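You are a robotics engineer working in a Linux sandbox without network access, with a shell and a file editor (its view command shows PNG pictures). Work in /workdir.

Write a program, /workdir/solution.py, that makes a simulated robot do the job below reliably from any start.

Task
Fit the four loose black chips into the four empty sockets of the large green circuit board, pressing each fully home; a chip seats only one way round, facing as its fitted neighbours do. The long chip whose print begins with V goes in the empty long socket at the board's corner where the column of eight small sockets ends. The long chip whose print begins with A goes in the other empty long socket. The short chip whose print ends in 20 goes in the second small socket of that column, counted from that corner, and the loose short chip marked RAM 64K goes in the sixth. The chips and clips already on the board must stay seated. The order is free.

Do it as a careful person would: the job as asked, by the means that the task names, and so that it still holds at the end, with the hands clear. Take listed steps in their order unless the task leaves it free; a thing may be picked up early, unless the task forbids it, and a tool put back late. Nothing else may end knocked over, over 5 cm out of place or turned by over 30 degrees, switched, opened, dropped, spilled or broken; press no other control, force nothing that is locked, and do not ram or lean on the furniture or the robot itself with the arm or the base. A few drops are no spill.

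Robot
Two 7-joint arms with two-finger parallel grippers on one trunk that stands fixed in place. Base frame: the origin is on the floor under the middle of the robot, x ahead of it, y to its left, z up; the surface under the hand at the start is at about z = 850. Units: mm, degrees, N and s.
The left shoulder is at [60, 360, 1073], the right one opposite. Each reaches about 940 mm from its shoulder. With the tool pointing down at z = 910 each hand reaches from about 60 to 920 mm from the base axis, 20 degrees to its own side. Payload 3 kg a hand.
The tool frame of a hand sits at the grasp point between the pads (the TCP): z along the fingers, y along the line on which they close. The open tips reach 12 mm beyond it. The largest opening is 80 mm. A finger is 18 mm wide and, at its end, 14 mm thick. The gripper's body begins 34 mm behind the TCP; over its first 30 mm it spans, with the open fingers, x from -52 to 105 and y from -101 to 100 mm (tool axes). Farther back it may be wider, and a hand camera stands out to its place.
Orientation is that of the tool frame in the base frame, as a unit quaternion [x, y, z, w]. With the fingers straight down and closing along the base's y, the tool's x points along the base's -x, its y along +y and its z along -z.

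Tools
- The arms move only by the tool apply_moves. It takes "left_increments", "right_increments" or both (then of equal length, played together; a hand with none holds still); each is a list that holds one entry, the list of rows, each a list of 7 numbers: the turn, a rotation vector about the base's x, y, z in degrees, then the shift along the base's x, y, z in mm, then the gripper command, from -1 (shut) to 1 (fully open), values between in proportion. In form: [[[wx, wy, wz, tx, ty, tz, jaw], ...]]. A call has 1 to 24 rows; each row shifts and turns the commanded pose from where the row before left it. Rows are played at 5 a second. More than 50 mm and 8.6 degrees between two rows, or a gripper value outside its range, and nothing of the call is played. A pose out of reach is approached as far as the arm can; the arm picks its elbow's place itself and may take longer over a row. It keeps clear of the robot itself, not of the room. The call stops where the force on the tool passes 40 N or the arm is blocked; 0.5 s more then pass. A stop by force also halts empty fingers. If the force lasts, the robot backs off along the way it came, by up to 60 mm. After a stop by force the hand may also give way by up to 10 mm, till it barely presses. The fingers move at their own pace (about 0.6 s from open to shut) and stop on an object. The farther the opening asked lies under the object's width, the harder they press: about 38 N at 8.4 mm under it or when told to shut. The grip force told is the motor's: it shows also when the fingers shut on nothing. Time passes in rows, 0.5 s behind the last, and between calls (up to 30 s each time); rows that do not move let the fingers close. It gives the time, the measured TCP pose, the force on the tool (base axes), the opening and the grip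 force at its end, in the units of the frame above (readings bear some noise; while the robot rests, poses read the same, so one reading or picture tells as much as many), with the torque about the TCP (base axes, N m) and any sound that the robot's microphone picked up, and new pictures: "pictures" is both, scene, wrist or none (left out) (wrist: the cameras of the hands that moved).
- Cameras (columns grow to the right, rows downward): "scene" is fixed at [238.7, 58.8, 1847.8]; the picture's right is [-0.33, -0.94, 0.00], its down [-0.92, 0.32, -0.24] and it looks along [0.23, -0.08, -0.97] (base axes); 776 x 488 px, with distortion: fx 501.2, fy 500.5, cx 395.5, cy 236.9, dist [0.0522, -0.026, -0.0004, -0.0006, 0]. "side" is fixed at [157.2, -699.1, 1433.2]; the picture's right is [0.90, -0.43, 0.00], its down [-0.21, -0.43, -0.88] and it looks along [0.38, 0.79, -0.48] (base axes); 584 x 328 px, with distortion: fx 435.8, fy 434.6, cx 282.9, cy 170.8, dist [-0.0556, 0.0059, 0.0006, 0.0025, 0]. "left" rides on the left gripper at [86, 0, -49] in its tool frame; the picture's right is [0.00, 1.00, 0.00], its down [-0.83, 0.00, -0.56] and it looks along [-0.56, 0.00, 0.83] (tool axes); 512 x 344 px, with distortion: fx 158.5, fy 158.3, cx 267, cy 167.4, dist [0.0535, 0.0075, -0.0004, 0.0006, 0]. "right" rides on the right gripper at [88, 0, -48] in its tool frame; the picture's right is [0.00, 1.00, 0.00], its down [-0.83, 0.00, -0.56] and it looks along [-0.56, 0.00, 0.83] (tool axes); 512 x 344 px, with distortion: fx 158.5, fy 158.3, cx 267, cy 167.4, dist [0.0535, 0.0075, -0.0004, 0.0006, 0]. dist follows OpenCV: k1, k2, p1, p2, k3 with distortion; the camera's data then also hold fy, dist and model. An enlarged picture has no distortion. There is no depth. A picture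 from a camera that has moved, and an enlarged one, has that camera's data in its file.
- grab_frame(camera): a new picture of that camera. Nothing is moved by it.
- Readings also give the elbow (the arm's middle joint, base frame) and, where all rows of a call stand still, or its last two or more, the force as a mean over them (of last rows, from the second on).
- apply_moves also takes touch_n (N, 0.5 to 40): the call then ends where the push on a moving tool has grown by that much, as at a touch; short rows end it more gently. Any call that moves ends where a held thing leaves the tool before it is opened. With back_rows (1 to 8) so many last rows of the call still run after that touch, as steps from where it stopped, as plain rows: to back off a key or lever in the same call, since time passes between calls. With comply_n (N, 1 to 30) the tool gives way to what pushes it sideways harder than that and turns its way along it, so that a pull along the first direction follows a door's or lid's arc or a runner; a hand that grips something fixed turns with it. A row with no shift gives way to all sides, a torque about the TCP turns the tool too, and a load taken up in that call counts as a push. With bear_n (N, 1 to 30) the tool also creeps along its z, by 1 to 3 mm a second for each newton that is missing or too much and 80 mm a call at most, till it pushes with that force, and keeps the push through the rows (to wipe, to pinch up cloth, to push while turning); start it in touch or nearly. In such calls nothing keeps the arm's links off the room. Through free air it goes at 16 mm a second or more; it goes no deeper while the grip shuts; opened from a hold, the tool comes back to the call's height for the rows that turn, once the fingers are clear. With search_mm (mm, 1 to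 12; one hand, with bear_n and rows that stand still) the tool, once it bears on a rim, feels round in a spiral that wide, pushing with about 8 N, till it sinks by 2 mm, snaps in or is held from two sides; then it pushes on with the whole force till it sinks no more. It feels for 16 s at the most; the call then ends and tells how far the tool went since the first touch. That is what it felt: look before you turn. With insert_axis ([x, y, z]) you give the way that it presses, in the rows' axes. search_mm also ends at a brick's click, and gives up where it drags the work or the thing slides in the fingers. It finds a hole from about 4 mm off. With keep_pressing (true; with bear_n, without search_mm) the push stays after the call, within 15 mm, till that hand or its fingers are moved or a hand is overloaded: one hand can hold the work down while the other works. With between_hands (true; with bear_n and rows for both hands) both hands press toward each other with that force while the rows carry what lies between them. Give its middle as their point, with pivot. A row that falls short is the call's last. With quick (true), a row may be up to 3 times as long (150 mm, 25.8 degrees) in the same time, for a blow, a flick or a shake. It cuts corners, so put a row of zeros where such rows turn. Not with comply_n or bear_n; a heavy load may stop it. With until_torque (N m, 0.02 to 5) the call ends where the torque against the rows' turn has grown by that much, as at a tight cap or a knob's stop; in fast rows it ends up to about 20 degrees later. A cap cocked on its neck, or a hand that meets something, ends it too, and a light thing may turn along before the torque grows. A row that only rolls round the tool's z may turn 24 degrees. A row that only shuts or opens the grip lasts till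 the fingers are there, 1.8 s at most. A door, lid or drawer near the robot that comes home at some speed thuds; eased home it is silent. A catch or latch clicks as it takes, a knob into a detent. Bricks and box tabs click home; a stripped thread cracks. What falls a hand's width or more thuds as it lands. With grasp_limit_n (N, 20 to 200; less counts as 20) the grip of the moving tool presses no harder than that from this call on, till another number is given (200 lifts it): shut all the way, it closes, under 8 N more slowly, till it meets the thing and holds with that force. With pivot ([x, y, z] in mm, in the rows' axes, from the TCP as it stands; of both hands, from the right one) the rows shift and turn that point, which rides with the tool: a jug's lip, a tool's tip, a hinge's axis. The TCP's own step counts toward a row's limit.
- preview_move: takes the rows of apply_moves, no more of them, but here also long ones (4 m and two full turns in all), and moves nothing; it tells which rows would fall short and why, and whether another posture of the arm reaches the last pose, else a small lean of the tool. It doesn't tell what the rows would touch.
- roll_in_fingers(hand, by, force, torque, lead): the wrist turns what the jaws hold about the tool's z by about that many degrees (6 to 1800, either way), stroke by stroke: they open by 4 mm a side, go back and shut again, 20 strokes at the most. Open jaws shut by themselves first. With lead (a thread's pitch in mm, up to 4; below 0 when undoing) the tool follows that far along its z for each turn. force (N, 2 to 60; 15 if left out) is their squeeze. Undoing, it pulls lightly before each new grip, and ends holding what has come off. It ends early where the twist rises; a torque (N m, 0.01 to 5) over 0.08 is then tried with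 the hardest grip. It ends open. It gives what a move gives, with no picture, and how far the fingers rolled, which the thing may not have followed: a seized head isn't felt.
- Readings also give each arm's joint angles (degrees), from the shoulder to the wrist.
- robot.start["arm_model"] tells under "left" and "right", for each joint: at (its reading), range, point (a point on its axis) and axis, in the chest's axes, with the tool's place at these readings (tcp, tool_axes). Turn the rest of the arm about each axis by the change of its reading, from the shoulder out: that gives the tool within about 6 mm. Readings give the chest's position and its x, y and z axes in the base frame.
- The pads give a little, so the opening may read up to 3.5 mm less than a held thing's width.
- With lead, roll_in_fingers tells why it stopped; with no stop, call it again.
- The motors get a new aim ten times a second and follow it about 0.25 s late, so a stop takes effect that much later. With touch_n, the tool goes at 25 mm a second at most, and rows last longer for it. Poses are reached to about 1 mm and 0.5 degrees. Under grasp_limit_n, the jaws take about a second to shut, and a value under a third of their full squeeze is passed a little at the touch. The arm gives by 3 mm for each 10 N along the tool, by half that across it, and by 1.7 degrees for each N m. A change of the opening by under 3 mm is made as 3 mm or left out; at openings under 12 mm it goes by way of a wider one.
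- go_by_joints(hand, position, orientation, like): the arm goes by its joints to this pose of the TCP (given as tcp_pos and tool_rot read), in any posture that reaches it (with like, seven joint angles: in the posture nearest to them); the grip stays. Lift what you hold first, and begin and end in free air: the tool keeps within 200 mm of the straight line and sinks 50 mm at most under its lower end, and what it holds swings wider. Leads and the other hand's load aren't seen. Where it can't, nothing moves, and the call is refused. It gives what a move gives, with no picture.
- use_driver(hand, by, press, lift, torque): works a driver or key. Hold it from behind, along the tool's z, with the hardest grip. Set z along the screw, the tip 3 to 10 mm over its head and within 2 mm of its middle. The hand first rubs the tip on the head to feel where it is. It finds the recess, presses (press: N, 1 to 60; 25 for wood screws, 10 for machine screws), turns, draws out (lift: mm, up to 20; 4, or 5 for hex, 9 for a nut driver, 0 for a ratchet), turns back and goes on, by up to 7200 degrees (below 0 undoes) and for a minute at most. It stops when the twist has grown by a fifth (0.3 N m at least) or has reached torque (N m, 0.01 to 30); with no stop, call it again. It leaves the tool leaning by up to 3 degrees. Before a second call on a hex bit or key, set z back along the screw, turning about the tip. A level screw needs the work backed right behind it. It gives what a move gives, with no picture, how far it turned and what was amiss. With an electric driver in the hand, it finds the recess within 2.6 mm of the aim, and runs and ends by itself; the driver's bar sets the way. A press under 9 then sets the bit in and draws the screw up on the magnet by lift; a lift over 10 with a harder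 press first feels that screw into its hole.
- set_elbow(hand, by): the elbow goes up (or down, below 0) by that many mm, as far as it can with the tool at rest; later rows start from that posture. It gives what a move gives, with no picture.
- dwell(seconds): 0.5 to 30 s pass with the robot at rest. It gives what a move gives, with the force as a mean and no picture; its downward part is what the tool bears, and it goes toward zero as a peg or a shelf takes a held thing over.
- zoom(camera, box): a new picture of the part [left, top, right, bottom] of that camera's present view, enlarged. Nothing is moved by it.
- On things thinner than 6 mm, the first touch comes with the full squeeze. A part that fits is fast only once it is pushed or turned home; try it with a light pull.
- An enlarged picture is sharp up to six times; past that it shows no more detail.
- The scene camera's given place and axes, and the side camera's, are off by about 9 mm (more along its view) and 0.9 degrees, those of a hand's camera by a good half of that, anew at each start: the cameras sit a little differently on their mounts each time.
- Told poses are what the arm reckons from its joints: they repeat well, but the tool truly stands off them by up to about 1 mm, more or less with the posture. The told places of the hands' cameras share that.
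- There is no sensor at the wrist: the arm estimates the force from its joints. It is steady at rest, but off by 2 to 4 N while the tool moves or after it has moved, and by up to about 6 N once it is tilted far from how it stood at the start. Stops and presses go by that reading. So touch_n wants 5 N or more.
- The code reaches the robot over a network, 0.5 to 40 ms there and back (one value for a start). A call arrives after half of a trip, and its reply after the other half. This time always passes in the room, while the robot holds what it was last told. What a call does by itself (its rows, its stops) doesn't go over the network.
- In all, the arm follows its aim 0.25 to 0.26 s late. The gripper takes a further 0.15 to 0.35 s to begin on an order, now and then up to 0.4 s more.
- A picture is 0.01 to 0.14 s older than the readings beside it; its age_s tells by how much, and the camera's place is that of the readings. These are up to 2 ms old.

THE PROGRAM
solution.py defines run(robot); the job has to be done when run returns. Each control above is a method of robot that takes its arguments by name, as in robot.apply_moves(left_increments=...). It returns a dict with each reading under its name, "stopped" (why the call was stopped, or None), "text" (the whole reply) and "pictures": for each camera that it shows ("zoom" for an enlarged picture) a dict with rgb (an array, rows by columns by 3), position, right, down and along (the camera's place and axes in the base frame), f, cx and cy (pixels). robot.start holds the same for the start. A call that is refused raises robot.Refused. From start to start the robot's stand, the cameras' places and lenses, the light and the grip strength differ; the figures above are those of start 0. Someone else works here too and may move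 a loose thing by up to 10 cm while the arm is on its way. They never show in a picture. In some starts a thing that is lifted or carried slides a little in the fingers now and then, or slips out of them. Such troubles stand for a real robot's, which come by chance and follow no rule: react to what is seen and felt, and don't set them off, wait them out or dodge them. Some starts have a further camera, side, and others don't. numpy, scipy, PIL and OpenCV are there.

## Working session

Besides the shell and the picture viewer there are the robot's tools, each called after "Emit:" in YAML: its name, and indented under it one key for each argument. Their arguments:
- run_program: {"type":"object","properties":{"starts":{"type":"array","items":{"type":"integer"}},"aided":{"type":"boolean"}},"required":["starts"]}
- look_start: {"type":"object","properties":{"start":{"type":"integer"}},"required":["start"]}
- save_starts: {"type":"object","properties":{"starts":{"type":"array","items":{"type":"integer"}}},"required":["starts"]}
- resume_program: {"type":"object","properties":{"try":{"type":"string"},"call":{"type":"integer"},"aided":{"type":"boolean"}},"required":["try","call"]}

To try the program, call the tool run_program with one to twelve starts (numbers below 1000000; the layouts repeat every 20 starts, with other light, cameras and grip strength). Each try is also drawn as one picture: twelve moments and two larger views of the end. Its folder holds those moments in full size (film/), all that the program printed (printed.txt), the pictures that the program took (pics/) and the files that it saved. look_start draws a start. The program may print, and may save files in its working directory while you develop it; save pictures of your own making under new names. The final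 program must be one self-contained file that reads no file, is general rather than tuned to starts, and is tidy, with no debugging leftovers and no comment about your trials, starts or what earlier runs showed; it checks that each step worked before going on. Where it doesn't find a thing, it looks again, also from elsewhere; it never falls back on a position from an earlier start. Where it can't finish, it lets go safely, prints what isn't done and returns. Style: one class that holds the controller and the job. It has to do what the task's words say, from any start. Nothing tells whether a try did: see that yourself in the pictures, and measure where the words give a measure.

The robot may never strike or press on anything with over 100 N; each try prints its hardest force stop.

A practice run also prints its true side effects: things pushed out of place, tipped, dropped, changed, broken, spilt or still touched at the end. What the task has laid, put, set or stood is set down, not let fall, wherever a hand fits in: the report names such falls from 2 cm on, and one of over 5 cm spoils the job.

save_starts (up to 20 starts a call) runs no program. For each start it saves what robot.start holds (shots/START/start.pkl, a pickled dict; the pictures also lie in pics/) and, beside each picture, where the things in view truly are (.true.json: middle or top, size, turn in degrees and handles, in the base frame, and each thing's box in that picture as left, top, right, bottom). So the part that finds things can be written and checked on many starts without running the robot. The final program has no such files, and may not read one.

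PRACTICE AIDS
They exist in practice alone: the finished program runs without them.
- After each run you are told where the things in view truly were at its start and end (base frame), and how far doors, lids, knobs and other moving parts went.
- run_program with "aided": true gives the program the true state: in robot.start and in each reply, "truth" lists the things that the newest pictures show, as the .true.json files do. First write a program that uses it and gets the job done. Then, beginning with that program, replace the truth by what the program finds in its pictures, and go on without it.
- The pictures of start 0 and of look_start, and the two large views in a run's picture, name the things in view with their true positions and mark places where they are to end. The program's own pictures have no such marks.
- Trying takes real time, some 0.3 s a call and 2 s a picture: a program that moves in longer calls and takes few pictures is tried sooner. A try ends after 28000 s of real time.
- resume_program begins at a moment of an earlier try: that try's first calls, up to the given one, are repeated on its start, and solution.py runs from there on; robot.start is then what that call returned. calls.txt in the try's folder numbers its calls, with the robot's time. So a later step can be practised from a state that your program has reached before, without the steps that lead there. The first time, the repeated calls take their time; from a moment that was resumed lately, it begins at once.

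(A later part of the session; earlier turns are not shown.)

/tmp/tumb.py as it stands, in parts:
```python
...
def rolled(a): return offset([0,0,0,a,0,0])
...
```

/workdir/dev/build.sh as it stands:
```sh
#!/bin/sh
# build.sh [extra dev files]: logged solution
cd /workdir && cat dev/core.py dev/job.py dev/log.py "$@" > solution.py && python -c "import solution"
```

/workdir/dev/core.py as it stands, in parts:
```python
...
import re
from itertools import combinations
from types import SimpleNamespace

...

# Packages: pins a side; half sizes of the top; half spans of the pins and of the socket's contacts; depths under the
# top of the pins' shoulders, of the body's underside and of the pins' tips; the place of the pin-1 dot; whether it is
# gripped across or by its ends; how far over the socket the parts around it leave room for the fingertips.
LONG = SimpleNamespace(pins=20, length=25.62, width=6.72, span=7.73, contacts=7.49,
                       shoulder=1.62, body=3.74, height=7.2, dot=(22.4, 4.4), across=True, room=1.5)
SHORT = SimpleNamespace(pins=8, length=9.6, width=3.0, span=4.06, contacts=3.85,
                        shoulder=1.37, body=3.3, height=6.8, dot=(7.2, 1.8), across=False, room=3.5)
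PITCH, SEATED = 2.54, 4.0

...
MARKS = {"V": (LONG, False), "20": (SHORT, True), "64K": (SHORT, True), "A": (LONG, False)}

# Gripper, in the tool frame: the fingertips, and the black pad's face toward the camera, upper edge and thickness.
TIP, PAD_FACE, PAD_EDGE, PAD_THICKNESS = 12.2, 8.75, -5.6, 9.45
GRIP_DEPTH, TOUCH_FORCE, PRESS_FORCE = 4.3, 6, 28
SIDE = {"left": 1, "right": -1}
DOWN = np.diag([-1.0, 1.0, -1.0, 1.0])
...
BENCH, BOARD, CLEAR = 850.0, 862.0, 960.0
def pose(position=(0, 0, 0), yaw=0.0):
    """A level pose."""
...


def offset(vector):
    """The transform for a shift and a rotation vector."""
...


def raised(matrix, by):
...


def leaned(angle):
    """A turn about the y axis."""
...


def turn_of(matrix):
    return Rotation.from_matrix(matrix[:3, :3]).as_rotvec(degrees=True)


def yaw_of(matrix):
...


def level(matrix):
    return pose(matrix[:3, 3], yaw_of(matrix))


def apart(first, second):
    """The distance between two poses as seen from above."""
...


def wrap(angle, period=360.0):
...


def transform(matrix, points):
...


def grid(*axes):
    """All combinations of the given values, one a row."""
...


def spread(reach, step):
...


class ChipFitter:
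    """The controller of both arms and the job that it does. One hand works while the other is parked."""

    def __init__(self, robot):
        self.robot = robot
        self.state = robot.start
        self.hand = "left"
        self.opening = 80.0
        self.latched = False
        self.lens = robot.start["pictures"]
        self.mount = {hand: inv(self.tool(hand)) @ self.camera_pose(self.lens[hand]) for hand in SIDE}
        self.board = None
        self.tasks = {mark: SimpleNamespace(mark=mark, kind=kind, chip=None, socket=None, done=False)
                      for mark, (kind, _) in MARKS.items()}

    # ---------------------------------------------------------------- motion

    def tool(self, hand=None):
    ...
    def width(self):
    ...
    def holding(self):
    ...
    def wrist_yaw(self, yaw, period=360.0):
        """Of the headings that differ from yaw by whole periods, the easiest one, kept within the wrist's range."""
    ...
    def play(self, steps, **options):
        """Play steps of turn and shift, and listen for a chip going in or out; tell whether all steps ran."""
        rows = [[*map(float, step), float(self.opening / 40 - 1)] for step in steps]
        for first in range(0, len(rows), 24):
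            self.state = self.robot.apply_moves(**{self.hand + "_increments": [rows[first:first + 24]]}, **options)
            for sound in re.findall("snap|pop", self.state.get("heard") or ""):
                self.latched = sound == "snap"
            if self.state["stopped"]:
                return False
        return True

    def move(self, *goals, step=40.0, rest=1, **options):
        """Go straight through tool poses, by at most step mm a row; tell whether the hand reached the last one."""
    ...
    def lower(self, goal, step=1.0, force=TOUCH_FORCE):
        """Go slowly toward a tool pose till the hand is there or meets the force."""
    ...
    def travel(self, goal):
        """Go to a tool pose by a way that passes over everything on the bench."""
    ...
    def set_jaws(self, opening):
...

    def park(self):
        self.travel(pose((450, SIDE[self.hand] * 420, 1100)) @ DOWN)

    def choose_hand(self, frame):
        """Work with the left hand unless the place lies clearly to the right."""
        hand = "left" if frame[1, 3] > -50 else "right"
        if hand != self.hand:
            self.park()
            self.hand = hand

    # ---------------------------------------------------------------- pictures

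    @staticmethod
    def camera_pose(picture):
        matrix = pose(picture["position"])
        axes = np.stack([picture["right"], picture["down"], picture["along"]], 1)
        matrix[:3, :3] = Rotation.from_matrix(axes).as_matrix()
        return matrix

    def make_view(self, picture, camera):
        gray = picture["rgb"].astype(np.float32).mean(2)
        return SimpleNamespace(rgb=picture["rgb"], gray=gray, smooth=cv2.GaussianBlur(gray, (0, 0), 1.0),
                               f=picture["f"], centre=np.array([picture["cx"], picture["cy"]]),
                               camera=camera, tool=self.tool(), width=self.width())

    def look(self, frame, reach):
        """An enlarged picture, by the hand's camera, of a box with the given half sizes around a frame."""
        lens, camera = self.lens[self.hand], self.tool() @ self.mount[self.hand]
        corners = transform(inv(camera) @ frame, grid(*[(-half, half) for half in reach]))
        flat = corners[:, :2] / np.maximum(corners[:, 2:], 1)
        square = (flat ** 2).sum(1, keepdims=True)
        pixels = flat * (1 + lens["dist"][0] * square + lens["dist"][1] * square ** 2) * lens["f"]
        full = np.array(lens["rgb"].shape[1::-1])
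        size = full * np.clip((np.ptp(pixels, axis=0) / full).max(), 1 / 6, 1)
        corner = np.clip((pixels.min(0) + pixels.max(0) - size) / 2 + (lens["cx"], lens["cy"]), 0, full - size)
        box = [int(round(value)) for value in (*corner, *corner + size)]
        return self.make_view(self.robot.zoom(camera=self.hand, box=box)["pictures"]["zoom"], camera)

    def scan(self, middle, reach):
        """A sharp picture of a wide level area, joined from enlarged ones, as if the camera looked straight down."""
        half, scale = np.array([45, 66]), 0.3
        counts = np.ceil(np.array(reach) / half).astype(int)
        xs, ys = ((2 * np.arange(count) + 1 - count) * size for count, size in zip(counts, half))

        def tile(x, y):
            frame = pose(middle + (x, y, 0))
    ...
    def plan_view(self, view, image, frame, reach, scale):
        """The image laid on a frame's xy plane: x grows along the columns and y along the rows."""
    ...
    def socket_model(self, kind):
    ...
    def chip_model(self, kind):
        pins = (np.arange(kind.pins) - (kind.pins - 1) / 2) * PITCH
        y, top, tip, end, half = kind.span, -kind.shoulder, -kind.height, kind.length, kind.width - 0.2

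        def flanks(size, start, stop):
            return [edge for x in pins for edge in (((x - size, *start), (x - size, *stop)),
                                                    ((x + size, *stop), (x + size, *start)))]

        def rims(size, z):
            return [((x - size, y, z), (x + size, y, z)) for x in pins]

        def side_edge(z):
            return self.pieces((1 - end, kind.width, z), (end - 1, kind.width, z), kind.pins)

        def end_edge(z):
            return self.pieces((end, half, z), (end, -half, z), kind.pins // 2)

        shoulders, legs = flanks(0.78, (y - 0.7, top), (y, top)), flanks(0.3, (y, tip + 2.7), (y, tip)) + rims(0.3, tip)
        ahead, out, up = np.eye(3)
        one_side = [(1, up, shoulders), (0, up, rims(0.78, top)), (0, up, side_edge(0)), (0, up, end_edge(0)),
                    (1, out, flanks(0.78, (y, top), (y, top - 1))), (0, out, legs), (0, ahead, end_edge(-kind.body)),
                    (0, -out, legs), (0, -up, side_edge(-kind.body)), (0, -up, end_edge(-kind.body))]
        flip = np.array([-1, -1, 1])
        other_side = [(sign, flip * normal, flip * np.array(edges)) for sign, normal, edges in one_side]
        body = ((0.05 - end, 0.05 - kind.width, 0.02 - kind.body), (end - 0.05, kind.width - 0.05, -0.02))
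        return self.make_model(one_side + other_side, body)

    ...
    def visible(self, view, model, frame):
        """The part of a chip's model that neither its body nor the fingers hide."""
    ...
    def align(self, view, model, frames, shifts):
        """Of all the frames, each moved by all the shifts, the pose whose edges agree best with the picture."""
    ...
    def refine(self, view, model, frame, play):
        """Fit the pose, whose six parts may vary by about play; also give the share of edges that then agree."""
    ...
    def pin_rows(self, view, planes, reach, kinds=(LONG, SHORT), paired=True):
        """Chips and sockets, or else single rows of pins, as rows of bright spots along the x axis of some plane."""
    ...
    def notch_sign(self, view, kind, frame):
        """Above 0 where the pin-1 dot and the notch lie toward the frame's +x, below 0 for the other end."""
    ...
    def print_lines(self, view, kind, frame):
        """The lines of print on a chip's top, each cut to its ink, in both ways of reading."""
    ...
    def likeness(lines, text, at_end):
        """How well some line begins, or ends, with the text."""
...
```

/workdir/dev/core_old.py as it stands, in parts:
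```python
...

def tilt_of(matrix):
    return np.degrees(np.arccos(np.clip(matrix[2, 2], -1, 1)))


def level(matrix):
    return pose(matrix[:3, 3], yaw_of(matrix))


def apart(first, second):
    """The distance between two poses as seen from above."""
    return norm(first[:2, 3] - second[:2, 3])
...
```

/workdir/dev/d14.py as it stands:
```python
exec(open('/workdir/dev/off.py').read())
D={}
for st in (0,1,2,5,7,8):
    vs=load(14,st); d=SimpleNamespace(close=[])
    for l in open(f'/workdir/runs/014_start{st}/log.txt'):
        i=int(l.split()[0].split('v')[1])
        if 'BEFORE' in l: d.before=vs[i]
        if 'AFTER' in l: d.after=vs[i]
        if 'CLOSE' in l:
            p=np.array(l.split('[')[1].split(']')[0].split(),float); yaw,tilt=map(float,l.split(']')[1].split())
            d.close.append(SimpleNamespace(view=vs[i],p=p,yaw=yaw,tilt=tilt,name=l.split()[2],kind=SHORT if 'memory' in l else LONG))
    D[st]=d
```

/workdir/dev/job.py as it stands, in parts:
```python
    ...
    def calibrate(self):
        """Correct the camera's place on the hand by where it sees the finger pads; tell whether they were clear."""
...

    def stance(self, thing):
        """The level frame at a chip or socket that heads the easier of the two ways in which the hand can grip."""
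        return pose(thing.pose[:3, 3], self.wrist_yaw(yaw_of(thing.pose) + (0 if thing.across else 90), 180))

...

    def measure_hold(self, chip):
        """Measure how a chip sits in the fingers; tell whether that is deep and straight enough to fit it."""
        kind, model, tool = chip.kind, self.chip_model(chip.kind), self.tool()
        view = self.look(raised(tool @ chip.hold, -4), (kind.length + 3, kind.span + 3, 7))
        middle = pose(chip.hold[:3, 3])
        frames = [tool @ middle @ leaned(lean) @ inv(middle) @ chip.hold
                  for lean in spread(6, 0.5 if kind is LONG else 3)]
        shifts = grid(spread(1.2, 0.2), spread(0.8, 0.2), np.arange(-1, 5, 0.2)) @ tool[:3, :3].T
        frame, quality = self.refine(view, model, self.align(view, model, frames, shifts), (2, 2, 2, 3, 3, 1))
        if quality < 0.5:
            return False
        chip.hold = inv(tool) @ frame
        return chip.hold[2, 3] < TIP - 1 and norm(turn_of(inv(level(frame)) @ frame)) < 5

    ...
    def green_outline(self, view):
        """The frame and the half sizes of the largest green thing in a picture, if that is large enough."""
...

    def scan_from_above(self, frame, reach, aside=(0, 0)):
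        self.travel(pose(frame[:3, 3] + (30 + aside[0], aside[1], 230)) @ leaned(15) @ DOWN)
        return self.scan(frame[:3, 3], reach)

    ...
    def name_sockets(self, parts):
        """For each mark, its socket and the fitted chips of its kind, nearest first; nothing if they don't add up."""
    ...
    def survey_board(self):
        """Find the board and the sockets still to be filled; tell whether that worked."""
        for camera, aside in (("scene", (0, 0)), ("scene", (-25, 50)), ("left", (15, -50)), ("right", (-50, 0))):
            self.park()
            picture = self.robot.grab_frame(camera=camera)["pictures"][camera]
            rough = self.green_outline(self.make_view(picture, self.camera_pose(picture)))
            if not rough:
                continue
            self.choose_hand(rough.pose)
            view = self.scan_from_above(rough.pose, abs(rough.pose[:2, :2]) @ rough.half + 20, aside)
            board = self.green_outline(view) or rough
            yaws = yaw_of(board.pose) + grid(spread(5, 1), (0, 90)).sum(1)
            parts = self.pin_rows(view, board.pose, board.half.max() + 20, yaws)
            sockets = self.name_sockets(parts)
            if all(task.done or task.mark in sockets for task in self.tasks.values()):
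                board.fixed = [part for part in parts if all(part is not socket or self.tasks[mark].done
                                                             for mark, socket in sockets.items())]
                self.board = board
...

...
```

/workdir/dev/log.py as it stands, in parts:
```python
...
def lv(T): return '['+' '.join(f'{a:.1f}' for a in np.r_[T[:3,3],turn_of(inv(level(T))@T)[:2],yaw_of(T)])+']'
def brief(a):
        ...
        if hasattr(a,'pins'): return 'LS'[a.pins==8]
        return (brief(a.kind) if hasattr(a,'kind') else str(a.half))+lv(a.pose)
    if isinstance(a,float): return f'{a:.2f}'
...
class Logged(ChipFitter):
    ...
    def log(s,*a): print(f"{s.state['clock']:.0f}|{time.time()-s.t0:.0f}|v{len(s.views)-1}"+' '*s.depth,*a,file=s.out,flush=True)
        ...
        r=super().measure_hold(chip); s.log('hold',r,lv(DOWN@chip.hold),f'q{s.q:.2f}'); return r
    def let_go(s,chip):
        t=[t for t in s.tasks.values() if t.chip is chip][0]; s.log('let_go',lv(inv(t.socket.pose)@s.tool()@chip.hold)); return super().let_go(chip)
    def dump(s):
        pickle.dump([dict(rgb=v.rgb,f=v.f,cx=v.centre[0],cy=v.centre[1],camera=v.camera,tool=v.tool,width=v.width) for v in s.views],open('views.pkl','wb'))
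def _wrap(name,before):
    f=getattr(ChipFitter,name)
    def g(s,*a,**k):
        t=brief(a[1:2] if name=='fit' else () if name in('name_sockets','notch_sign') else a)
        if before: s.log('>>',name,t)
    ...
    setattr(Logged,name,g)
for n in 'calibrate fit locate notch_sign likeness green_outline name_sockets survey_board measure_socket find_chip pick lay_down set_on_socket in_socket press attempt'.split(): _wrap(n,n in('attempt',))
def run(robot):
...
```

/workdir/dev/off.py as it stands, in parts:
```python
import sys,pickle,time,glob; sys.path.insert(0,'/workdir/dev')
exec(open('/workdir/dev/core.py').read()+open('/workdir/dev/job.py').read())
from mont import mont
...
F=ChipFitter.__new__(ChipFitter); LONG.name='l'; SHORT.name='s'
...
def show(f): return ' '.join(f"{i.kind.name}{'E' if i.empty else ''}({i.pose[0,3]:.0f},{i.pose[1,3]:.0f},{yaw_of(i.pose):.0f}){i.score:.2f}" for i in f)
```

```bash
cd /workdir && python - <<'E'
s=open('/workdir/dev/core.py').read()
def rep(a,b):
    global s
    assert s.count(a)==1,a
    s=s.replace(a,b)
a=s.index('# Packages:'); b=s.index('PITCH, SEATED')
s=s[:a]+'''# Packages: pins a side; half sizes of the top; half spans of the pins and of the socket's contacts; depths under the
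# top of the pins' shoulders, of the body's underside and of the pins' tips; the place of the pin-1 dot; whether it is
# gripped across or by its ends, and how deep; how far over the socket the fingertips clear the parts around it.
LONG = SimpleNamespace(pins=20, length=25.62, width=6.72, span=7.73, contacts=7.49,
                       shoulder=1.62, body=3.74, height=7.2, dot=(22.4, 4.4), across=True, grip=4.6, room=1.5)
SHORT = SimpleNamespace(pins=8, length=9.6, width=3.0, span=4.06, contacts=3.85,
                        shoulder=1.37, body=3.3, height=6.8, dot=(7.2, 1.8), across=False, grip=3.6, room=5.2)
'''+s[b:]
rep("from itertools import combinations\n","from itertools import combinations, product\n")
rep('''# Gripper, in the tool frame: the fingertips, and the black pad's face toward the camera, upper edge and thickness.
TIP, PAD_FACE, PAD_EDGE, PAD_THICKNESS = 12.2, 8.75, -5.6, 9.45
GRIP_DEPTH, TOUCH_FORCE, PRESS_FORCE = 4.3, 6, 28
''','''# Gripper, in the tool frame: the fingertips; the black pad's face toward the camera, its upper edge and its thickness;
# the corners of fingers and body that come lowest when the hand leans.
TIP, PAD_FACE, PAD_EDGE, PAD_THICKNESS = 12.2, 8.75, -5.6, 9.45
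PROFILE = [(-52, 0, -29), (-PAD_FACE, 0, TIP), (PAD_FACE, 0, TIP), (105, 0, -29)]
TOUCH_FORCE, PRESS_FORCE = 6, 28
''')
rep('''def turn_of(matrix):''','''def rolled(angle):
    """A turn about the x axis."""
    return offset([0, 0, 0, angle, 0, 0])


def turn_of(matrix):''')
rep('''def level(matrix):''','''def tilt_of(matrix):
    return np.degrees(np.arctan2(norm(matrix[:2, 2]), matrix[2, 2]))


def righting(matrix):
    """The lean that sets a pose upright; from its back, by the way round in which the hand can lean farther."""
    return wrap(-np.degrees(np.arctan2(matrix[0, 2], matrix[2, 2])) - 60) + 60


def level(matrix):''')
rep('''class ChipFitter:''','''def solid(kind):
    """Points that fill the box around a chip and its pins, about two to a square mm of each face."""
    halves = (kind.length, kind.contacts, kind.height / 2)
    return grid(*[np.linspace(-half, half, int(3 * half)) for half in halves]) - (0, 0, kind.height / 2)


class ChipFitter:''')
rep("        self.latched = False\n","        self.sound = None\n")
rep('''        self.board = None
        self.tasks = {mark: SimpleNamespace(mark=mark, kind=kind, chip=None, socket=None, done=False)
''','''        self.board = None
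        self.areas = []
        self.tasks = {mark: SimpleNamespace(mark=mark, kind=kind, chip=None, socket=None, last_place=None,
                                            free_place=None, failed_grips=[], failed_presses=0, done=False)
''')
rep('''                self.latched = sound == "snap"''','''                self.sound = sound''')
rep('''    def park(self):
        self.travel(pose((450, SIDE[self.hand] * 420, 1100)) @ DOWN)''','''    def park(self, yaw=0):
        self.travel(pose((450, SIDE[self.hand] * 420, 1100), yaw) @ DOWN)''')
rep('''(0, -out, legs), (0, -up, side_edge(-kind.body)), (0, -up, end_edge(-kind.body))]''','''(0, -out, legs), (1, -up, shoulders), (0, -up, side_edge(under)), (0, -up, end_edge(under))]''')
rep("(0, ahead, end_edge(-kind.body))","(0, ahead, end_edge(under))")
rep("        y, top, tip, end, half = kind.span, -kind.shoulder, -kind.height, kind.length, kind.width - 0.2\n",
    "        y, end, half = kind.span, kind.length, kind.width - 0.2\n        top, under, tip = -kind.shoulder, -kind.body, -kind.height\n")
rep("0.02 - kind.body), ","under + 0.02), ")
rep("        shoulders, legs = flanks(0.78, (y - 0.7, top), (y, top)), flanks(0.3, (y, tip + 2.7), (y, tip)) + rims(0.3, tip)\n",
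    "        shoulders = flanks(0.78, (y - 0.7, top), (y, top))\n        legs = flanks(0.3, (y, tip + 2.7), (y, tip)) + rims(0.3, tip)\n")
rep('''    @staticmethod
    def ray_shifts(''','''    @staticmethod
    def detail(gray):
        """The fine pattern of a picture, whatever its brightness."""
        image = np.log(gray + 8)
        return cv2.GaussianBlur(image, (0, 0), 0.8) - cv2.GaussianBlur(image, (0, 0), 4)

    def new_patches(self, area, view, kind):
        """The frames of the patches, about as long as a chip, that were not there in the area's first scan."""
        scale, window = 0.6, (15, 15)
        old, new = (self.detail(self.plan_view(scan, scan.smooth, area.pose, area.reach, scale))
                    for scan in (area.first, view))
        unlike = np.min([cv2.blur((new - np.roll(old, shift, (0, 1))) ** 2, window)
                         for shift in grid(spread(7, 1), spread(7, 1))], axis=0)
        old, new = cv2.blur(old ** 2, window), cv2.blur(new ** 2, window)
        fresh = (unlike - np.maximum(old - new, 0) / 2 > 0.25 * (old + new + 0.005)).astype(np.uint8)
        fresh = cv2.morphologyEx(fresh, cv2.MORPH_CLOSE, np.ones(window))
        patches = []
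        for contour in cv2.findContours(fresh, cv2.RETR_EXTERNAL, cv2.CHAIN_APPROX_SIMPLE)[0]:
            middle, size, yaw = cv2.minAreaRect(contour)
            if -5 < max(size) * scale / 2 - kind.length < 12 and min(size) * scale > kind.width:
                place = np.array(middle) * scale - area.reach
                patches.append(area.pose @ pose((*place, 0), yaw + (0 if size[0] > size[1] else 90)))
        return patches

    @staticmethod
    def ray_shifts(''')
open('/workdir/dev/core.py','w').write(s)

s=open('/workdir/dev/job.py').read()
def between(x,y,new):
    global s
    a=s.index(x); b=s.index(y,a) if y else len(s)
    s=s[:a]+new+s[b:]
between('    def stance(','    def measure_hold(','''    def stance(self, frame, across):
        """The level frame at a chip or socket that heads the easier of the two ways in which the hand can grip."""
        return pose(frame[:3, 3], self.wrist_yaw(yaw_of(frame) + (0 if across else 90), 180))

    def hover(self, stance, behind):
        """Bring the hand's camera close over a frame and that far behind it."""
        self.travel(stance @ pose((-behind, 0, 112) - (DOWN @ self.mount[self.hand])[:3, 3]) @ DOWN)

    def fit(self, view, thing, guess):
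        """The pose of a chip or empty socket near a guess, and the share of its edges that agree with the picture."""
        kind = thing.kind
        model = self.socket_model(kind) if thing.empty else self.chip_model(kind)
        play = (2, 2, 2, 0.3, 0.3, 2) if thing.empty else (2, 2, 2, 2, 2, 2)
        frames = [guess @ pose(yaw=yaw) for yaw in spread(72, 12) / kind.length]
        frame = self.align(view, model, frames, self.ray_shifts(view, guess, 1.25, 3.75, 0.25))
        frame = self.refine(view, model, frame, play)[0]
        frame = self.align(view, model, [frame], np.outer(spread(PITCH, PITCH), frame[:3, 0]))
        return self.refine(view, model, frame, play)

    def locate(self, thing, doubt=0):
        """Measure a chip or empty socket within doubt mm of its supposed place; give the picture if it is there."""
        kind, sink = thing.kind, 0 if thing.empty else thing.kind.shoulder
        view = self.look(thing.pose, (kind.length + doubt + 2, kind.span + doubt + 2, 4))
        guesses = [thing.pose]
        if doubt:
            planes = [level(thing.pose) @ pose((0, 0, -sink), yaw) for yaw in spread(8, 2)]
            finds = self.pin_rows(view, planes, kind.length + doubt + 6, [kind])
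            guesses += [raised(find.pose, sink) for find in finds if apart(find.pose, thing.pose) < doubt][:2]
        frame, quality = max((self.fit(view, thing, guess) for guess in guesses), key=lambda entry: entry[1])
        if quality < 0.6:
            return None
        thing.pose = frame
        return view

    def possible_poses(self, kind, patch):
        """The poses, likeliest first, in which a chip may lie at a patch: upright, tilted, on its side or its back."""
        self.hover(self.stance(patch, False), 60)
        view = self.look(patch, (kind.length + 8, kind.span + 10, 6))
        model, step, fits = self.chip_model(kind), 25 / kind.length, []
        planes = [patch @ pose((0, 0, rise), yaw) @ leaned(lean)
                  for rise, yaw, lean in grid(spread(12, 2 * step), spread(12 * step, step), spread(24, 6 * step))]
        rows = self.pin_rows(view, planes, kind.length + 14, [kind], paired=False)
        for row in [row for row in rows if apart(row.pose, patch) < kind.span + 10][:6]:
            frames = [row.pose @ pose(yaw=yaw) @ leaned(lean) @ rolled(roll) @ pose((0, -kind.span, 2))
                      for yaw, lean, roll in grid((0, 180), spread(6 * step, 3 * step), range(-30, 211, 12))]
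            guess = self.align(view, model, frames, self.ray_shifts(view, row.pose, 2.4, 2.4 * step, 0.4))
            frame, quality = self.fit(view, row, guess)
            if quality > 0.6:
                fits.append(((quality - 0.5) * len(self.visible(view, model, frame).edges), frame))
        return [frame for _, frame in sorted(fits, key=lambda entry: -entry[0])]

    def examine(self, chip):
        """Look at an upright chip from close above to measure it and see how it faces; give the picture if so."""
        for behind in (20, 45):
            self.hover(self.stance(chip.pose, chip.kind.across), behind)
            seen = SimpleNamespace(**vars(chip))
            view = self.locate(seen, 6)
            sign = self.notch_sign(view, seen.kind, seen.pose) if view else 0
            if abs(sign) > 0.3:
                chip.pose = seen.pose @ pose(yaw=0 if sign > 0 else 180)
                return view
        return None

    def identify(self, chip):
        """Examine a loose chip and hand it to the task that names its print; tell whether the print was clear."""
        view = self.examine(chip)
        if not view or self.is_known(chip):
            return False
        lines = self.print_lines(view, chip.kind, chip.pose)
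        (other, _), (best, mark) = sorted((self.likeness(lines, mark, at_end), mark)
                                          for mark, (kind, at_end) in MARKS.items() if kind is chip.kind)
        if best < max(0.45, other + 0.1):
            return False
        self.tasks[mark].chip = chip
        return True

''')
rep("norm(turn_of(inv(level(frame)) @ frame)) < 5","tilt_of(frame) < 5")
between('    def scan_from_above(','    @staticmethod\n    def find_column','''    def scan_area(self, area):
        """Scan an area, each time from the same place; the first scan is kept to be compared with later ones."""
        self.choose_hand(area.pose)
        self.travel(area.pose @ pose((30 + area.aside[0], area.aside[1], 230)) @ leaned(15) @ DOWN)
        view = self.scan(area.pose[:3, 3], area.reach)
        area.first = area.first or view
        return view

    def bench_areas(self):
        """Areas that cover the bench within reach twice over, starting with the one in front of the board."""
        front = self.board.pose[0, 3] - abs(self.board.pose[0, :2]) @ self.board.half - 160
        steps = sorted((step for step in grid(spread(4, 1), spread(2, 1)) if step.sum() % 2 == 0), key=norm)
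        return [SimpleNamespace(pose=pose((x, y, BENCH + 6)), reach=np.array([135, 198]), aside=(0, 0), first=None)
                for x, y in np.array(steps) * (100, 165) + (front, 0) if 200 < x < 780]

''')
between('            self.choose_hand(rough.pose)',None,'''            area = SimpleNamespace(pose=pose(rough.pose[:3, 3]), reach=abs(rough.pose[:2, :2]) @ rough.half + 60,
                                   aside=aside, first=None)
            view = self.scan_area(area)
            board = self.green_outline(view) or rough
            planes = [board.pose @ pose(yaw=yaw) for yaw in grid(spread(5, 1), (0, 90)).sum(1)]
            board.parts = self.pin_rows(view, planes, board.half.max() + 20)
            sockets = self.name_sockets(board.parts)
            if all(task.mark in sockets for task in self.open_tasks()):
                self.board = board
                self.areas = [area, *self.bench_areas()]
                for task in self.open_tasks():
                    task.socket, task.free_place = sockets[task.mark], self.areas[1].pose
                    task.socket.empty, task.socket.faced = True, False
                return True
        return False

    def follow_board(self, part, before):
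        """Shift the board and its other parts by as much as a part was found to lie off its supposed place."""
        shift = pose((*(part.pose - before)[:2, 3], 0))
        for other in (self.board, *self.board.parts):
            if other is not part:
                other.pose = shift @ other.pose

    def measure_socket(self, socket):
        """Measure an empty socket and find how it faces; tell whether that worked."""
        self.choose_hand(socket.pose)
        before = socket.pose
        for place in ((30, 0, 48), (50, 0, 65)):
            self.travel(self.stance(before, socket.kind.across) @ pose(place) @ DOWN)
            if self.locate(socket, 6):
                socket.pose = level(socket.pose)
                self.follow_board(socket, before)
                socket.faced = socket.faced or self.face_socket(socket)
                return socket.faced
        return False

    def face_socket(self, socket):
        """Turn a socket's frame to face as most of its fitted neighbours do; tell whether they showed a way."""
        votes = 0
        for neighbour in socket.neighbours:
            if abs(votes) < 2 and self.examine(neighbour):
                votes += np.sign(neighbour.pose[:3, 0] @ socket.pose[:3, 0])
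        socket.pose = socket.pose @ pose(yaw=180 if votes < 0 else 0)
        return votes != 0

    def on_board(self, frame, margin=12):
        return (abs((inv(self.board.pose) @ frame)[:2, 3]) < self.board.half + margin).all()

    def way_off_board(self, frame):
        """The direction from a place on the board to its nearest edge, and how far it is till clear of that edge."""
        place = (inv(self.board.pose) @ frame)[:2, 3]
        gaps = self.board.half + 25 - abs(place)
        axis = gaps.argmin()
        return self.board.pose[:3, axis] * np.sign(place[axis]), gaps[axis]

    # ---------------------------------------------------------------- looking for the loose chips

    def open_tasks(self):
        return [task for task in self.tasks.values() if not task.done]

    def known_chips(self):
        """The chips that are fitted on the board, and the loose ones whose places are known."""
        return ([part for part in self.board.parts if not part.empty and part.score > 0.6]
                + [task.chip for task in self.open_tasks() if task.chip])

    def is_known(self, chip):
        return any(other.kind is chip.kind and apart(other.pose, chip.pose) < 5
                   and chip.pose[2, 3] < other.pose[2, 3] + 4.5
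                   and abs(wrap(yaw_of(other.pose) - yaw_of(chip.pose), 180)) < 7 for other in self.known_chips())

    @staticmethod
    def lose(task, place):
        """Note that a task's chip has to be looked for again, starting from a place."""
        task.chip, task.last_place = None, pose((*place[:2, 3], BENCH + 6), yaw_of(place))

    def inspect(self, task, patch):
        """Look closely at a patch. An upright chip there is read; a tumbled one is taken for the one sought."""
        self.choose_hand(task.socket.pose)
        for frame in self.possible_poses(task.kind, patch):
            opposed = frame[:3, 0] @ task.socket.pose[:3, 0] < 0
            chip = SimpleNamespace(kind=task.kind, pose=frame @ pose(yaw=180 if opposed else 0), empty=False)
            if self.is_known(chip):
                continue
            if tilt_of(frame) < 12 and self.identify(chip):
                return
            if tilt_of(frame) >= 12 or self.on_board(frame) and not self.is_known(chip):
                task.chip = chip
                return

    def search_area(self, task, area):
        """Scan an area, and look at what is new in it and at the chips that stand there off the board."""
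        view = self.scan_area(area)
        if view is not area.first and task.last_place is not None:
            for patch in sorted(self.new_patches(area, view, task.kind), key=lambda at: apart(at, task.last_place))[:4]:
                self.inspect(task, patch)
                if task.chip:
                    return
        finds = self.pin_rows(view, [area.pose @ pose(yaw=yaw) for yaw in range(0, 180, 2)], norm(area.reach))
        for find in [find for find in finds if find.score > 0.6 and not (find.empty or self.on_board(find.pose))][:8]:
            if not self.is_known(find) and any(one.kind is find.kind and not one.chip for one in self.open_tasks()):
                self.identify(find)

    def find_chip(self, task):
        """Look for a task's chip where it was last, then in areas farther and farther off; tell whether it is found."""
        place = task.free_place
        if task.last_place is not None:
            place = task.last_place
            if not self.on_board(place):
                self.inspect(task, place)

        def remoteness(area):
            return norm(np.maximum(abs(place - area.pose)[:2, 3] - area.reach + 50, 0)) + (0 if area.first else 100)

        for area in sorted(self.areas, key=remoteness):
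            if not task.chip:
                self.search_area(task, area)
        return task.chip is not None

    # ---------------------------------------------------------------- handling

    @staticmethod
    def rate_grip(grip, faces, obstacles):
        """How well the pads cover two faces of a chip, and how well the fingers keep off the points around it."""
        faces = [transform(inv(grip), face) for face in faces]
        cover = min(((abs(face[:, 0]) < PAD_FACE) & (face[:, 2] < TIP - 0.7)).sum() for face in faces) / 2
        half = abs(faces[0][:, 1]).max()
        x, y, z = transform(inv(grip), obstacles).T
        gap = np.max([abs(x) - PAD_FACE, z - TIP, half - 1.5 - abs(y), abs(y) - half - 18], axis=0).min(initial=1.5)
        return min(cover, 20) + 6 * gap if gap > 0.3 and cover > 3 else -np.inf

    def plan_grip(self, task):
        """The best tool pose to grip a chip, with whether it grips across; nothing if other chips leave no room.

        Over the board the hand leans outward, away from the tall parts. On the open bench it leans against the roll
        of a tumbled chip, which can then be laid down more nearly upright.
        """
        chip, kind, options = task.chip, task.kind, []
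        near = [other for other in self.known_chips()
                if other is not chip and apart(other.pose, chip.pose) < kind.length + other.kind.length + 15]
        for other in near:
            self.locate(other, 4)
        obstacles = np.vstack([np.empty((0, 3))] + [transform(other.pose, solid(other.kind)) for other in near])
        points = solid(kind)
        body = transform(chip.pose, points)
        middle, floor, leans = pose(body.mean(0)), body[:, 2].min(), (0,)
        if self.on_board(chip.pose):
            middle = middle @ offset([0, 0, 0, *5 * np.cross((0, 0, 1), self.way_off_board(chip.pose)[0])])
            floor, leans = max(floor, BOARD - 5), (0, -12, 12)
        elif tilt_of(chip.pose) > 45 and not self.on_board(chip.pose, 110):
            leans = (np.clip(-righting(inv(self.stance(chip.pose, False)) @ chip.pose), -20, 35),)
        for across in (False, True) if tilt_of(chip.pose) < 25 else (False,):
            axis = points[:, int(across)]
            faces = body[axis == axis.min()], body[axis == axis.max()]
            heading = middle @ pose(yaw=yaw_of(self.stance(chip.pose, across)))
            for lean, slide, rise in product(leans, spread(kind.length + 4, 1.5), (0, -1.5, 1, 2)):
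                grip = heading @ pose((slide, 0, 0)) @ leaned(lean) @ pose((0, 0, TIP)) @ DOWN
                depth = max(middle[2, 3] + kind.height / 2 - kind.grip + rise, floor + 1.5)
                grip = raised(grip, depth - transform(grip, PROFILE)[:, 2].min())
                cost = (0.1 * abs(lean) + 0.2 * abs(slide) + abs(rise) + 3 * (across != kind.across)
                        + 10 * task.failed_grips.count((across, lean)))
                options.append((self.rate_grip(grip, faces, obstacles) - cost, grip, across, lean))
        score, grip, across, lean = max(options, key=lambda option: option[0])
        return SimpleNamespace(pose=grip, across=across, lean=lean) if score > -np.inf else None

    def comes_free(self):
        """Lift what is gripped a little, and tell whether the board and its chips stayed behind; else put it back."""
        start, patterns = self.tool(), []
        for lift in (0, 5):
            self.move(raised(start, lift), step=2)
            patterns.append(self.detail(self.look(self.tool() @ pose((10, 0, TIP)), (30, 45, 0)).gray).ravel())
        if self.sound == "pop" or np.corrcoef(*patterns)[0, 1] > 0.6:
            self.lower(raised(start, -20), force=PRESS_FORCE if self.sound == "pop" else TOUCH_FORCE)
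            return False
        return True

    def pick(self, chip, grip):
        """Grip a chip and lift it; tell whether it is held."""
        size, tight = 2 * (chip.kind.contacts if grip.across else chip.kind.length), self.on_board(chip.pose)
        self.opening = size + (8 if tight else 14)
        self.travel(raised(grip.pose, 14))
        self.lower(grip.pose, step=2.5)
        if not tight and tilt_of(chip.pose) < 12:
            self.locate(chip)
        chip.hold = inv(self.tool()) @ chip.pose
        chip.hold[1, 3] -= transform(chip.hold, (0, 0, -chip.kind.height / 2))[1]
        if norm((self.tool() - grip.pose)[:3, 3]) > 3:
            return False
        self.set_jaws(0)
        if abs(self.width() - size) > 3.5 or tight and not self.comes_free():
            self.let_go()
            return False
        return self.carry(chip, self.tool(), step=8)

    @staticmethod
    def at_height(chip, tool, height):
        """The tool pose, raised or lowered till the lowest point of the hand and its chip is at a height."""
        points = np.vstack([PROFILE, transform(chip.hold, solid(chip.kind))])
        return raised(tool, height - transform(tool, points)[:, 2].min())

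    def carry(self, chip, *goals, step=18):
        """Take the held chip through tool poses, just over the parts on the board; tell whether it is still held."""
        self.move(*[self.at_height(chip, goal, BOARD + 9) for goal in goals], step=step, rest=2)
        return self.holding()

    def let_go(self):
        self.set_jaws(self.width() + 5)
        self.move(raised(self.tool(), 20), step=8, rest=0)

    def lay_down(self, task):
        """Set the held chip on a free place, as nearly upright and facing like its socket as the hand allows."""
        chip = task.chip
        attitude = leaned(np.clip(righting(DOWN @ chip.hold), -20, 55)) @ DOWN
        yaw = self.wrist_yaw(yaw_of(task.socket.pose) - yaw_of(attitude @ chip.hold))
        way = [pose(task.free_place[:3, 3], yaw) @ attitude]
        if self.on_board(self.tool()):
            outward, gap = self.way_off_board(self.tool())
            way.insert(0, pose(outward * gap) @ self.tool())
        if self.carry(chip, *way):
            self.lower(self.at_height(chip, way[-1], BENCH - 3), step=1.5)
            self.let_go()

    def set_on_socket(self, task):
        """Bring the held chip in from the nearest edge of the board and set it on its socket; tell if it is there."""
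        chip, socket = task.chip, task.socket
        if not self.measure_hold(chip):
            return False
        goal = socket.pose @ inv(chip.hold)
        if abs(wrap(yaw_of(goal @ DOWN) - yaw_of(self.stance(socket.pose, task.kind.across)))) > 45:
            return False
        outward, gap = self.way_off_board(socket.pose)
        entry = pose(outward * gap) @ goal
        abreast = pose(outward * max((entry - self.tool())[:3, 3] @ outward, 0)) @ self.tool()
        if not (self.carry(chip, abreast, entry) and self.measure_hold(chip)):
            return False
        if not self.locate(SimpleNamespace(**vars(socket))):
            return False
        goal = socket.pose @ inv(chip.hold)
        goal[2, 3] = socket.pose[2, 3] + task.kind.room + TIP
        if not self.carry(chip, goal):
            return False
        self.move(raised(goal, 4), step=3)
        self.lower(goal)
        self.let_go()
        chip.pose = raised(socket.pose, SEATED)
        return True

    def bring(self, task, direct):
        """Pick a chip up and set it on its socket, or else on a free place; tell whether it is on the socket."""
        chip, grip = task.chip, self.plan_grip(task)
        if not grip:
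            self.lose(task, chip.pose)
            return False
        if not self.pick(chip, grip):
            task.failed_grips.append((grip.across, grip.lean))
        elif direct and self.set_on_socket(task):
            return True
        elif self.holding():
            self.lay_down(task)
            task.failed_grips = []
        self.lose(task, self.tool() @ chip.hold)
        return False

    @staticmethod
    def in_socket(task):
        """Whether the chip sits in its socket the right way round; if a press has failed, it has to sit truer."""
        error, slack = inv(raised(task.socket.pose, SEATED)) @ task.chip.pose, 0.6 if task.failed_presses else 1
        return (abs(error[:3, 3]) < (2.2 * slack, 1.9 * slack, 2)).all() and norm(turn_of(error)) < 7 * slack

    def press(self, task):
        """Press the chip home with an edge of the shut fingers, which spares its neighbours; tell if it snapped in."""
        self.opening = 0
        heading = yaw_of(self.stance(task.socket.pose, task.kind.across))
        for along in (0, 0.4, -0.4):
            middle = transform(task.chip.pose, (along * task.kind.length, 0, 0))
            edge = pose(middle, heading) @ leaned(7) @ pose((-PAD_FACE, 0, TIP)) @ DOWN
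            self.move(raised(edge, 25), raised(edge, 8))
            self.lower(raised(edge, -4))
            if abs(self.tool()[2, 3] - edge[2, 3]) < 2.5:
                self.lower(raised(self.tool(), -20), force=PRESS_FORCE)
            self.move(raised(self.tool(), 20), step=8, rest=0)
            if self.sound == "snap":
                return True
        return False

    # ---------------------------------------------------------------- the job

    def prepare(self, task):
        """Measure the socket, then make sure that the chip still lies where it did; tell whether both are there."""
        if not (self.measure_socket(task.socket) or self.survey_board() and self.measure_socket(task.socket)):
            return False
        chip = task.chip
        self.lose(task, chip.pose)
        self.identify(chip)
        if not self.on_board(chip.pose, 110):
            task.free_place = chip.pose
        return task.chip is not None

    def attempt(self, task):
        """Bring a chip on from wherever it lies: into its socket, or to where it can be gripped better."""
        self.sound = None
        if not self.in_socket(task):
            direct = tilt_of(task.chip.pose) < 12 and not self.on_board(task.chip.pose)
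            if direct and not self.prepare(task) or not self.bring(task, direct):
                return
            task.failed_presses = 0
            if self.sound != "snap" and self.examine(task.chip) and not self.in_socket(task):
                return
        if self.press(task):
            task.done, task.socket.empty, task.socket.pose = True, False, raised(task.socket.pose, SEATED)
            return
        task.failed_presses += 1
        neighbour = task.socket.neighbours[0]
        before = neighbour.pose
        if self.examine(neighbour):
            self.follow_board(neighbour, before)
        if not self.examine(task.chip):
            self.lose(task, task.chip.pose)

    def work_on(self, task):
        """Go on with a chip till it is seated, can't be found or won't go in."""
        for _ in range(8):
            if task.done or task.failed_presses > 1 or not (task.chip or self.find_chip(task)):
                return
            self.attempt(task)

    def run(self):
        try:
            for self.hand in SIDE:
                self.opening = 20
                for yaw in (0, 40, -40):
                    self.park(yaw)
                    if self.calibrate():
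                        break
            if self.survey_board():
                for task in self.open_tasks() * 2:
                    self.work_on(task)
                    if task.chip:
                        self.lose(task, task.chip.pose)
        except self.robot.Refused as refusal:
            print(f"Stopped, because the robot refused a call: {refusal}")
            if self.holding():
                self.lower(raised(self.tool(), -40), step=1.5)
                self.let_go()
        self.park()
        for task in self.open_tasks():
            print(f'Not done: the chip marked "{task.mark}" is not seated in its socket.')


def run(robot):
    ChipFitter(robot).run()
''')
open('/workdir/dev/job.py','w').write(s)

s=open('/workdir/dev/log.py').read()
between("    def let_go(s,chip):","    def dump(s):",'''    def let_go(s):
        t=s.cur; s.log('let_go',lv(inv(t.socket.pose)@s.tool()@t.chip.hold)); return super().let_go()
    def work_on(s,t): s.cur=t; return super().work_on(t)
    def plan_grip(s,t):
        g=super().plan_grip(t); s.log('plan_grip',brief(t.chip),f'tilt {tilt_of(t.chip.pose):.0f}',g and (lv(g.pose@DOWN),g.across,float(g.lean))); return g
''')
rep("(brief(a.kind) if hasattr(a,'kind') else str(a.half))","(brief(a.kind) if hasattr(a,'kind') else str(getattr(a,'half','')))")
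rep("in_socket press attempt'","in_socket press attempt new_patches possible_poses comes_free search_area face_socket identify'")
rep("brief(a[1:2] if name=='fit' else","brief(a[1:2] if name=='fit' else a[:1] if name=='pick' else")
rep("def dump(s):\n","def dump(s):\n        s.out.flush()\n")
open('/workdir/dev/log.py','w').write(s)
E
dev/build.sh; wc -l dev/core.py dev/job.py
cat > /tmp/a.py <<'E'
exec(open('/workdir/dev/d14.py').read())
for st,d in D.items():
    b=F.green_outline(d.before); area=SimpleNamespace(pose=pose(b.pose[:3,3]),reach=np.array([150,240]),first=d.before)
    t=time.time(); print(st,lv(b.pose)[[0,1,5]],b.half,[[tuple(lv(p)[[0,1,5]].round().astype(int).tolist()) for p in F.new_patches(area,d.after,k)] for k in (LONG,SHORT)],'%.1f'%(time.time()-t))
    if st in (0,1):
        parts=F.pin_rows(d.before,[b.pose@pose(yaw=y) for y in grid(spread(5,1),(0,90)).sum(1)],b.half.max()+20); print(show([p for p in parts if p.score>.55]))
E
python /tmp/a.py
```

```text
  510 dev/core.py
  528 dev/job.py
 1038 total
0 [694.31 -60.98  89.94] [177.65 104.47] [[(611, 49, 92), (595, -141, 90)], [(672, 121, 90), (717, 90, 90)]] 1.2
sE(667,86,90)1.00 sE(718,87,89)1.00 s(732,87,92)1.00 s(705,88,90)1.00 lE(621,51,90)1.00 s(746,86,88)1.00 sE(725,87,92)1.00 s(679,88,89)1.00 s(660,-174,179)1.00 s(695,19,87)1.00 s(679,23,88)1.00 s(653,88,91)0.99 l(622,-76,90)0.99 s(618,91,86)0.97 s(688,-56,180)0.96 l(622,-11,90)0.96 l(622,-140,90)0.95 lE(655,-142,91)0.95 s(644,60,88)0.95 s(692,88,89)0.94 s(652,60,93)0.93 s(673,59,89)0.91 s(714,-80,94)0.91 s(688,58,89)0.89 s(688,-173,178)0.88 sE(680,58,88)0.88 s(619,-173,-179)0.87 s(685,-205,-177)0.86 s(659,55,88)0.86 s(667,61,94)0.86 sE(699,88,90)0.84 s(605,-200,178)0.82 s(686,-2,89)0.81 s(647,-205,180)0.81 s(694,-145,92)0.80 s(679,-73,89)0.79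 s(672,-73,89)0.79 s(693,-157,90)0.78 sE(686,21,91)0.76 s(671,-140,177)0.76 s(673,-206,-178)0.75 s(673,-132,-178)0.75 s(657,-205,178)0.75 s(616,-201,-178)0.75 s(678,-124,180)0.73 s(686,88,92)0.73 sE(676,-148,175)0.71 s(739,87,89)0.71 sE(678,-154,-179)0.71 s(696,-2,180)0.70 l(723,-162,89)0.68 s(696,-17,87)0.66 s(666,-74,-179)0.66 sE(670,-213,-177)0.66 sE(633,62,94)0.66 s(685,-76,90)0.65 s(660,-56,178)0.64 sE(679,-146,176)0.63 s(730,47,87)0.61 s(713,-67,88)0.58 s(789,-89,90)0.58 l(679,74,88)0.58 s(699,2,178)0.57 s(789,-132,90)0.56 s(699,-77,92)0.55 s(841,73,-177)0.55 s(671,-137,175)0.55
1 [ 643.79 -113.79    0.12] [104.55 178.72] [[(528, -5, 90), (600, -195, 116)], [(614, 41, 90), (667, 36, 95)]] 0.7
sE(616,35,89)1.00 sE(668,35,90)1.00 s(695,35,89)1.00 s(682,36,90)1.00 s(655,36,91)1.00 s(628,36,91)1.00 s(610,-226,-2)1.00 s(641,36,89)1.00 s(629,-29,90)0.99 s(603,36,88)0.99 s(637,-107,1)0.98 s(644,-32,88)0.98 lE(570,-1,89)0.98 s(592,8,90)0.98 l(571,-64,91)0.98 sE(675,35,93)0.98 l(571,-127,91)0.97 s(567,39,87)0.95 l(571,-193,91)0.93 lE(605,-194,89)0.93 s(663,-132,94)0.92 sE(630,6,88)0.90 sE(635,36,90)0.89 s(637,6,89)0.88 s(623,6,91)0.88 s(569,-225,1)0.87 s(608,6,88)0.87 sE(615,6,92)0.87 s(558,-253,1)0.84 s(637,-225,2)0.82 s(635,-52,87)0.81 s(628,-256,1)0.79 s(569,-222,-5)0.79 s(597,-257,-3)0.78 s(601,8,95)0.78 s(642,-201,91)0.77 s(571,-251,-4)0.77 s(626,-192,0)0.76 s(607,-256,-1)0.75 s(629,-125,89)0.74 s(621,-125,89)0.74 s(635,-128,90)0.73 s(623,-185,2)0.73 s(623,-176,-2)0.70 s(636,-33,95)0.67 s(646,-53,0)0.66 sE(621,-264,1)0.65 sE(628,-206,1)0.64 sE(623,-199,-5)0.64 l(672,-207,90)0.63 l(571,-94,92)0.63 s(680,-10,95)0.62 s(643,-127,-2)0.62 s(634,4,90)0.61 sE(623,-196,-1)0.61 s(653,-50,2)0.60 s(641,-211,92)0.60 s(650,-30,1)0.59 s(790,22,3)0.59 s(645,-69,86)0.59 s(639,-83,-1)0.59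 s(614,-125,90)0.58 s(607,-125,90)0.58 sE(625,-271,-4)0.57 sE(623,-27,0)0.56
2 [ 694.04 -113.04   89.88] [178.45 104.13] [[(609, 2, 96), (579, -192, 93)], [(720, 74, 90), (669, 46, 76)]] 0.9
5 [ 695.51 -110.75   89.94] [177.95 104.18] [[(577, 7, 106), (639, -190, 90)], [(655, 62, 96), (720, 46, 106)]] 0.7
7 [ 645.09 -112.32    0.06] [104.55 179.37] [[(532, -1, 90), (582, -200, 75)], [(668, 77, 90), (614, 49, 74)]] 0.8
8 [ 696.23 -110.33    0.48] [104.44 178.6 ] [[(606, 2, 89), (602, -187, 94)], [(725, 79, 90), (664, 56, 90)]] 0.7
```

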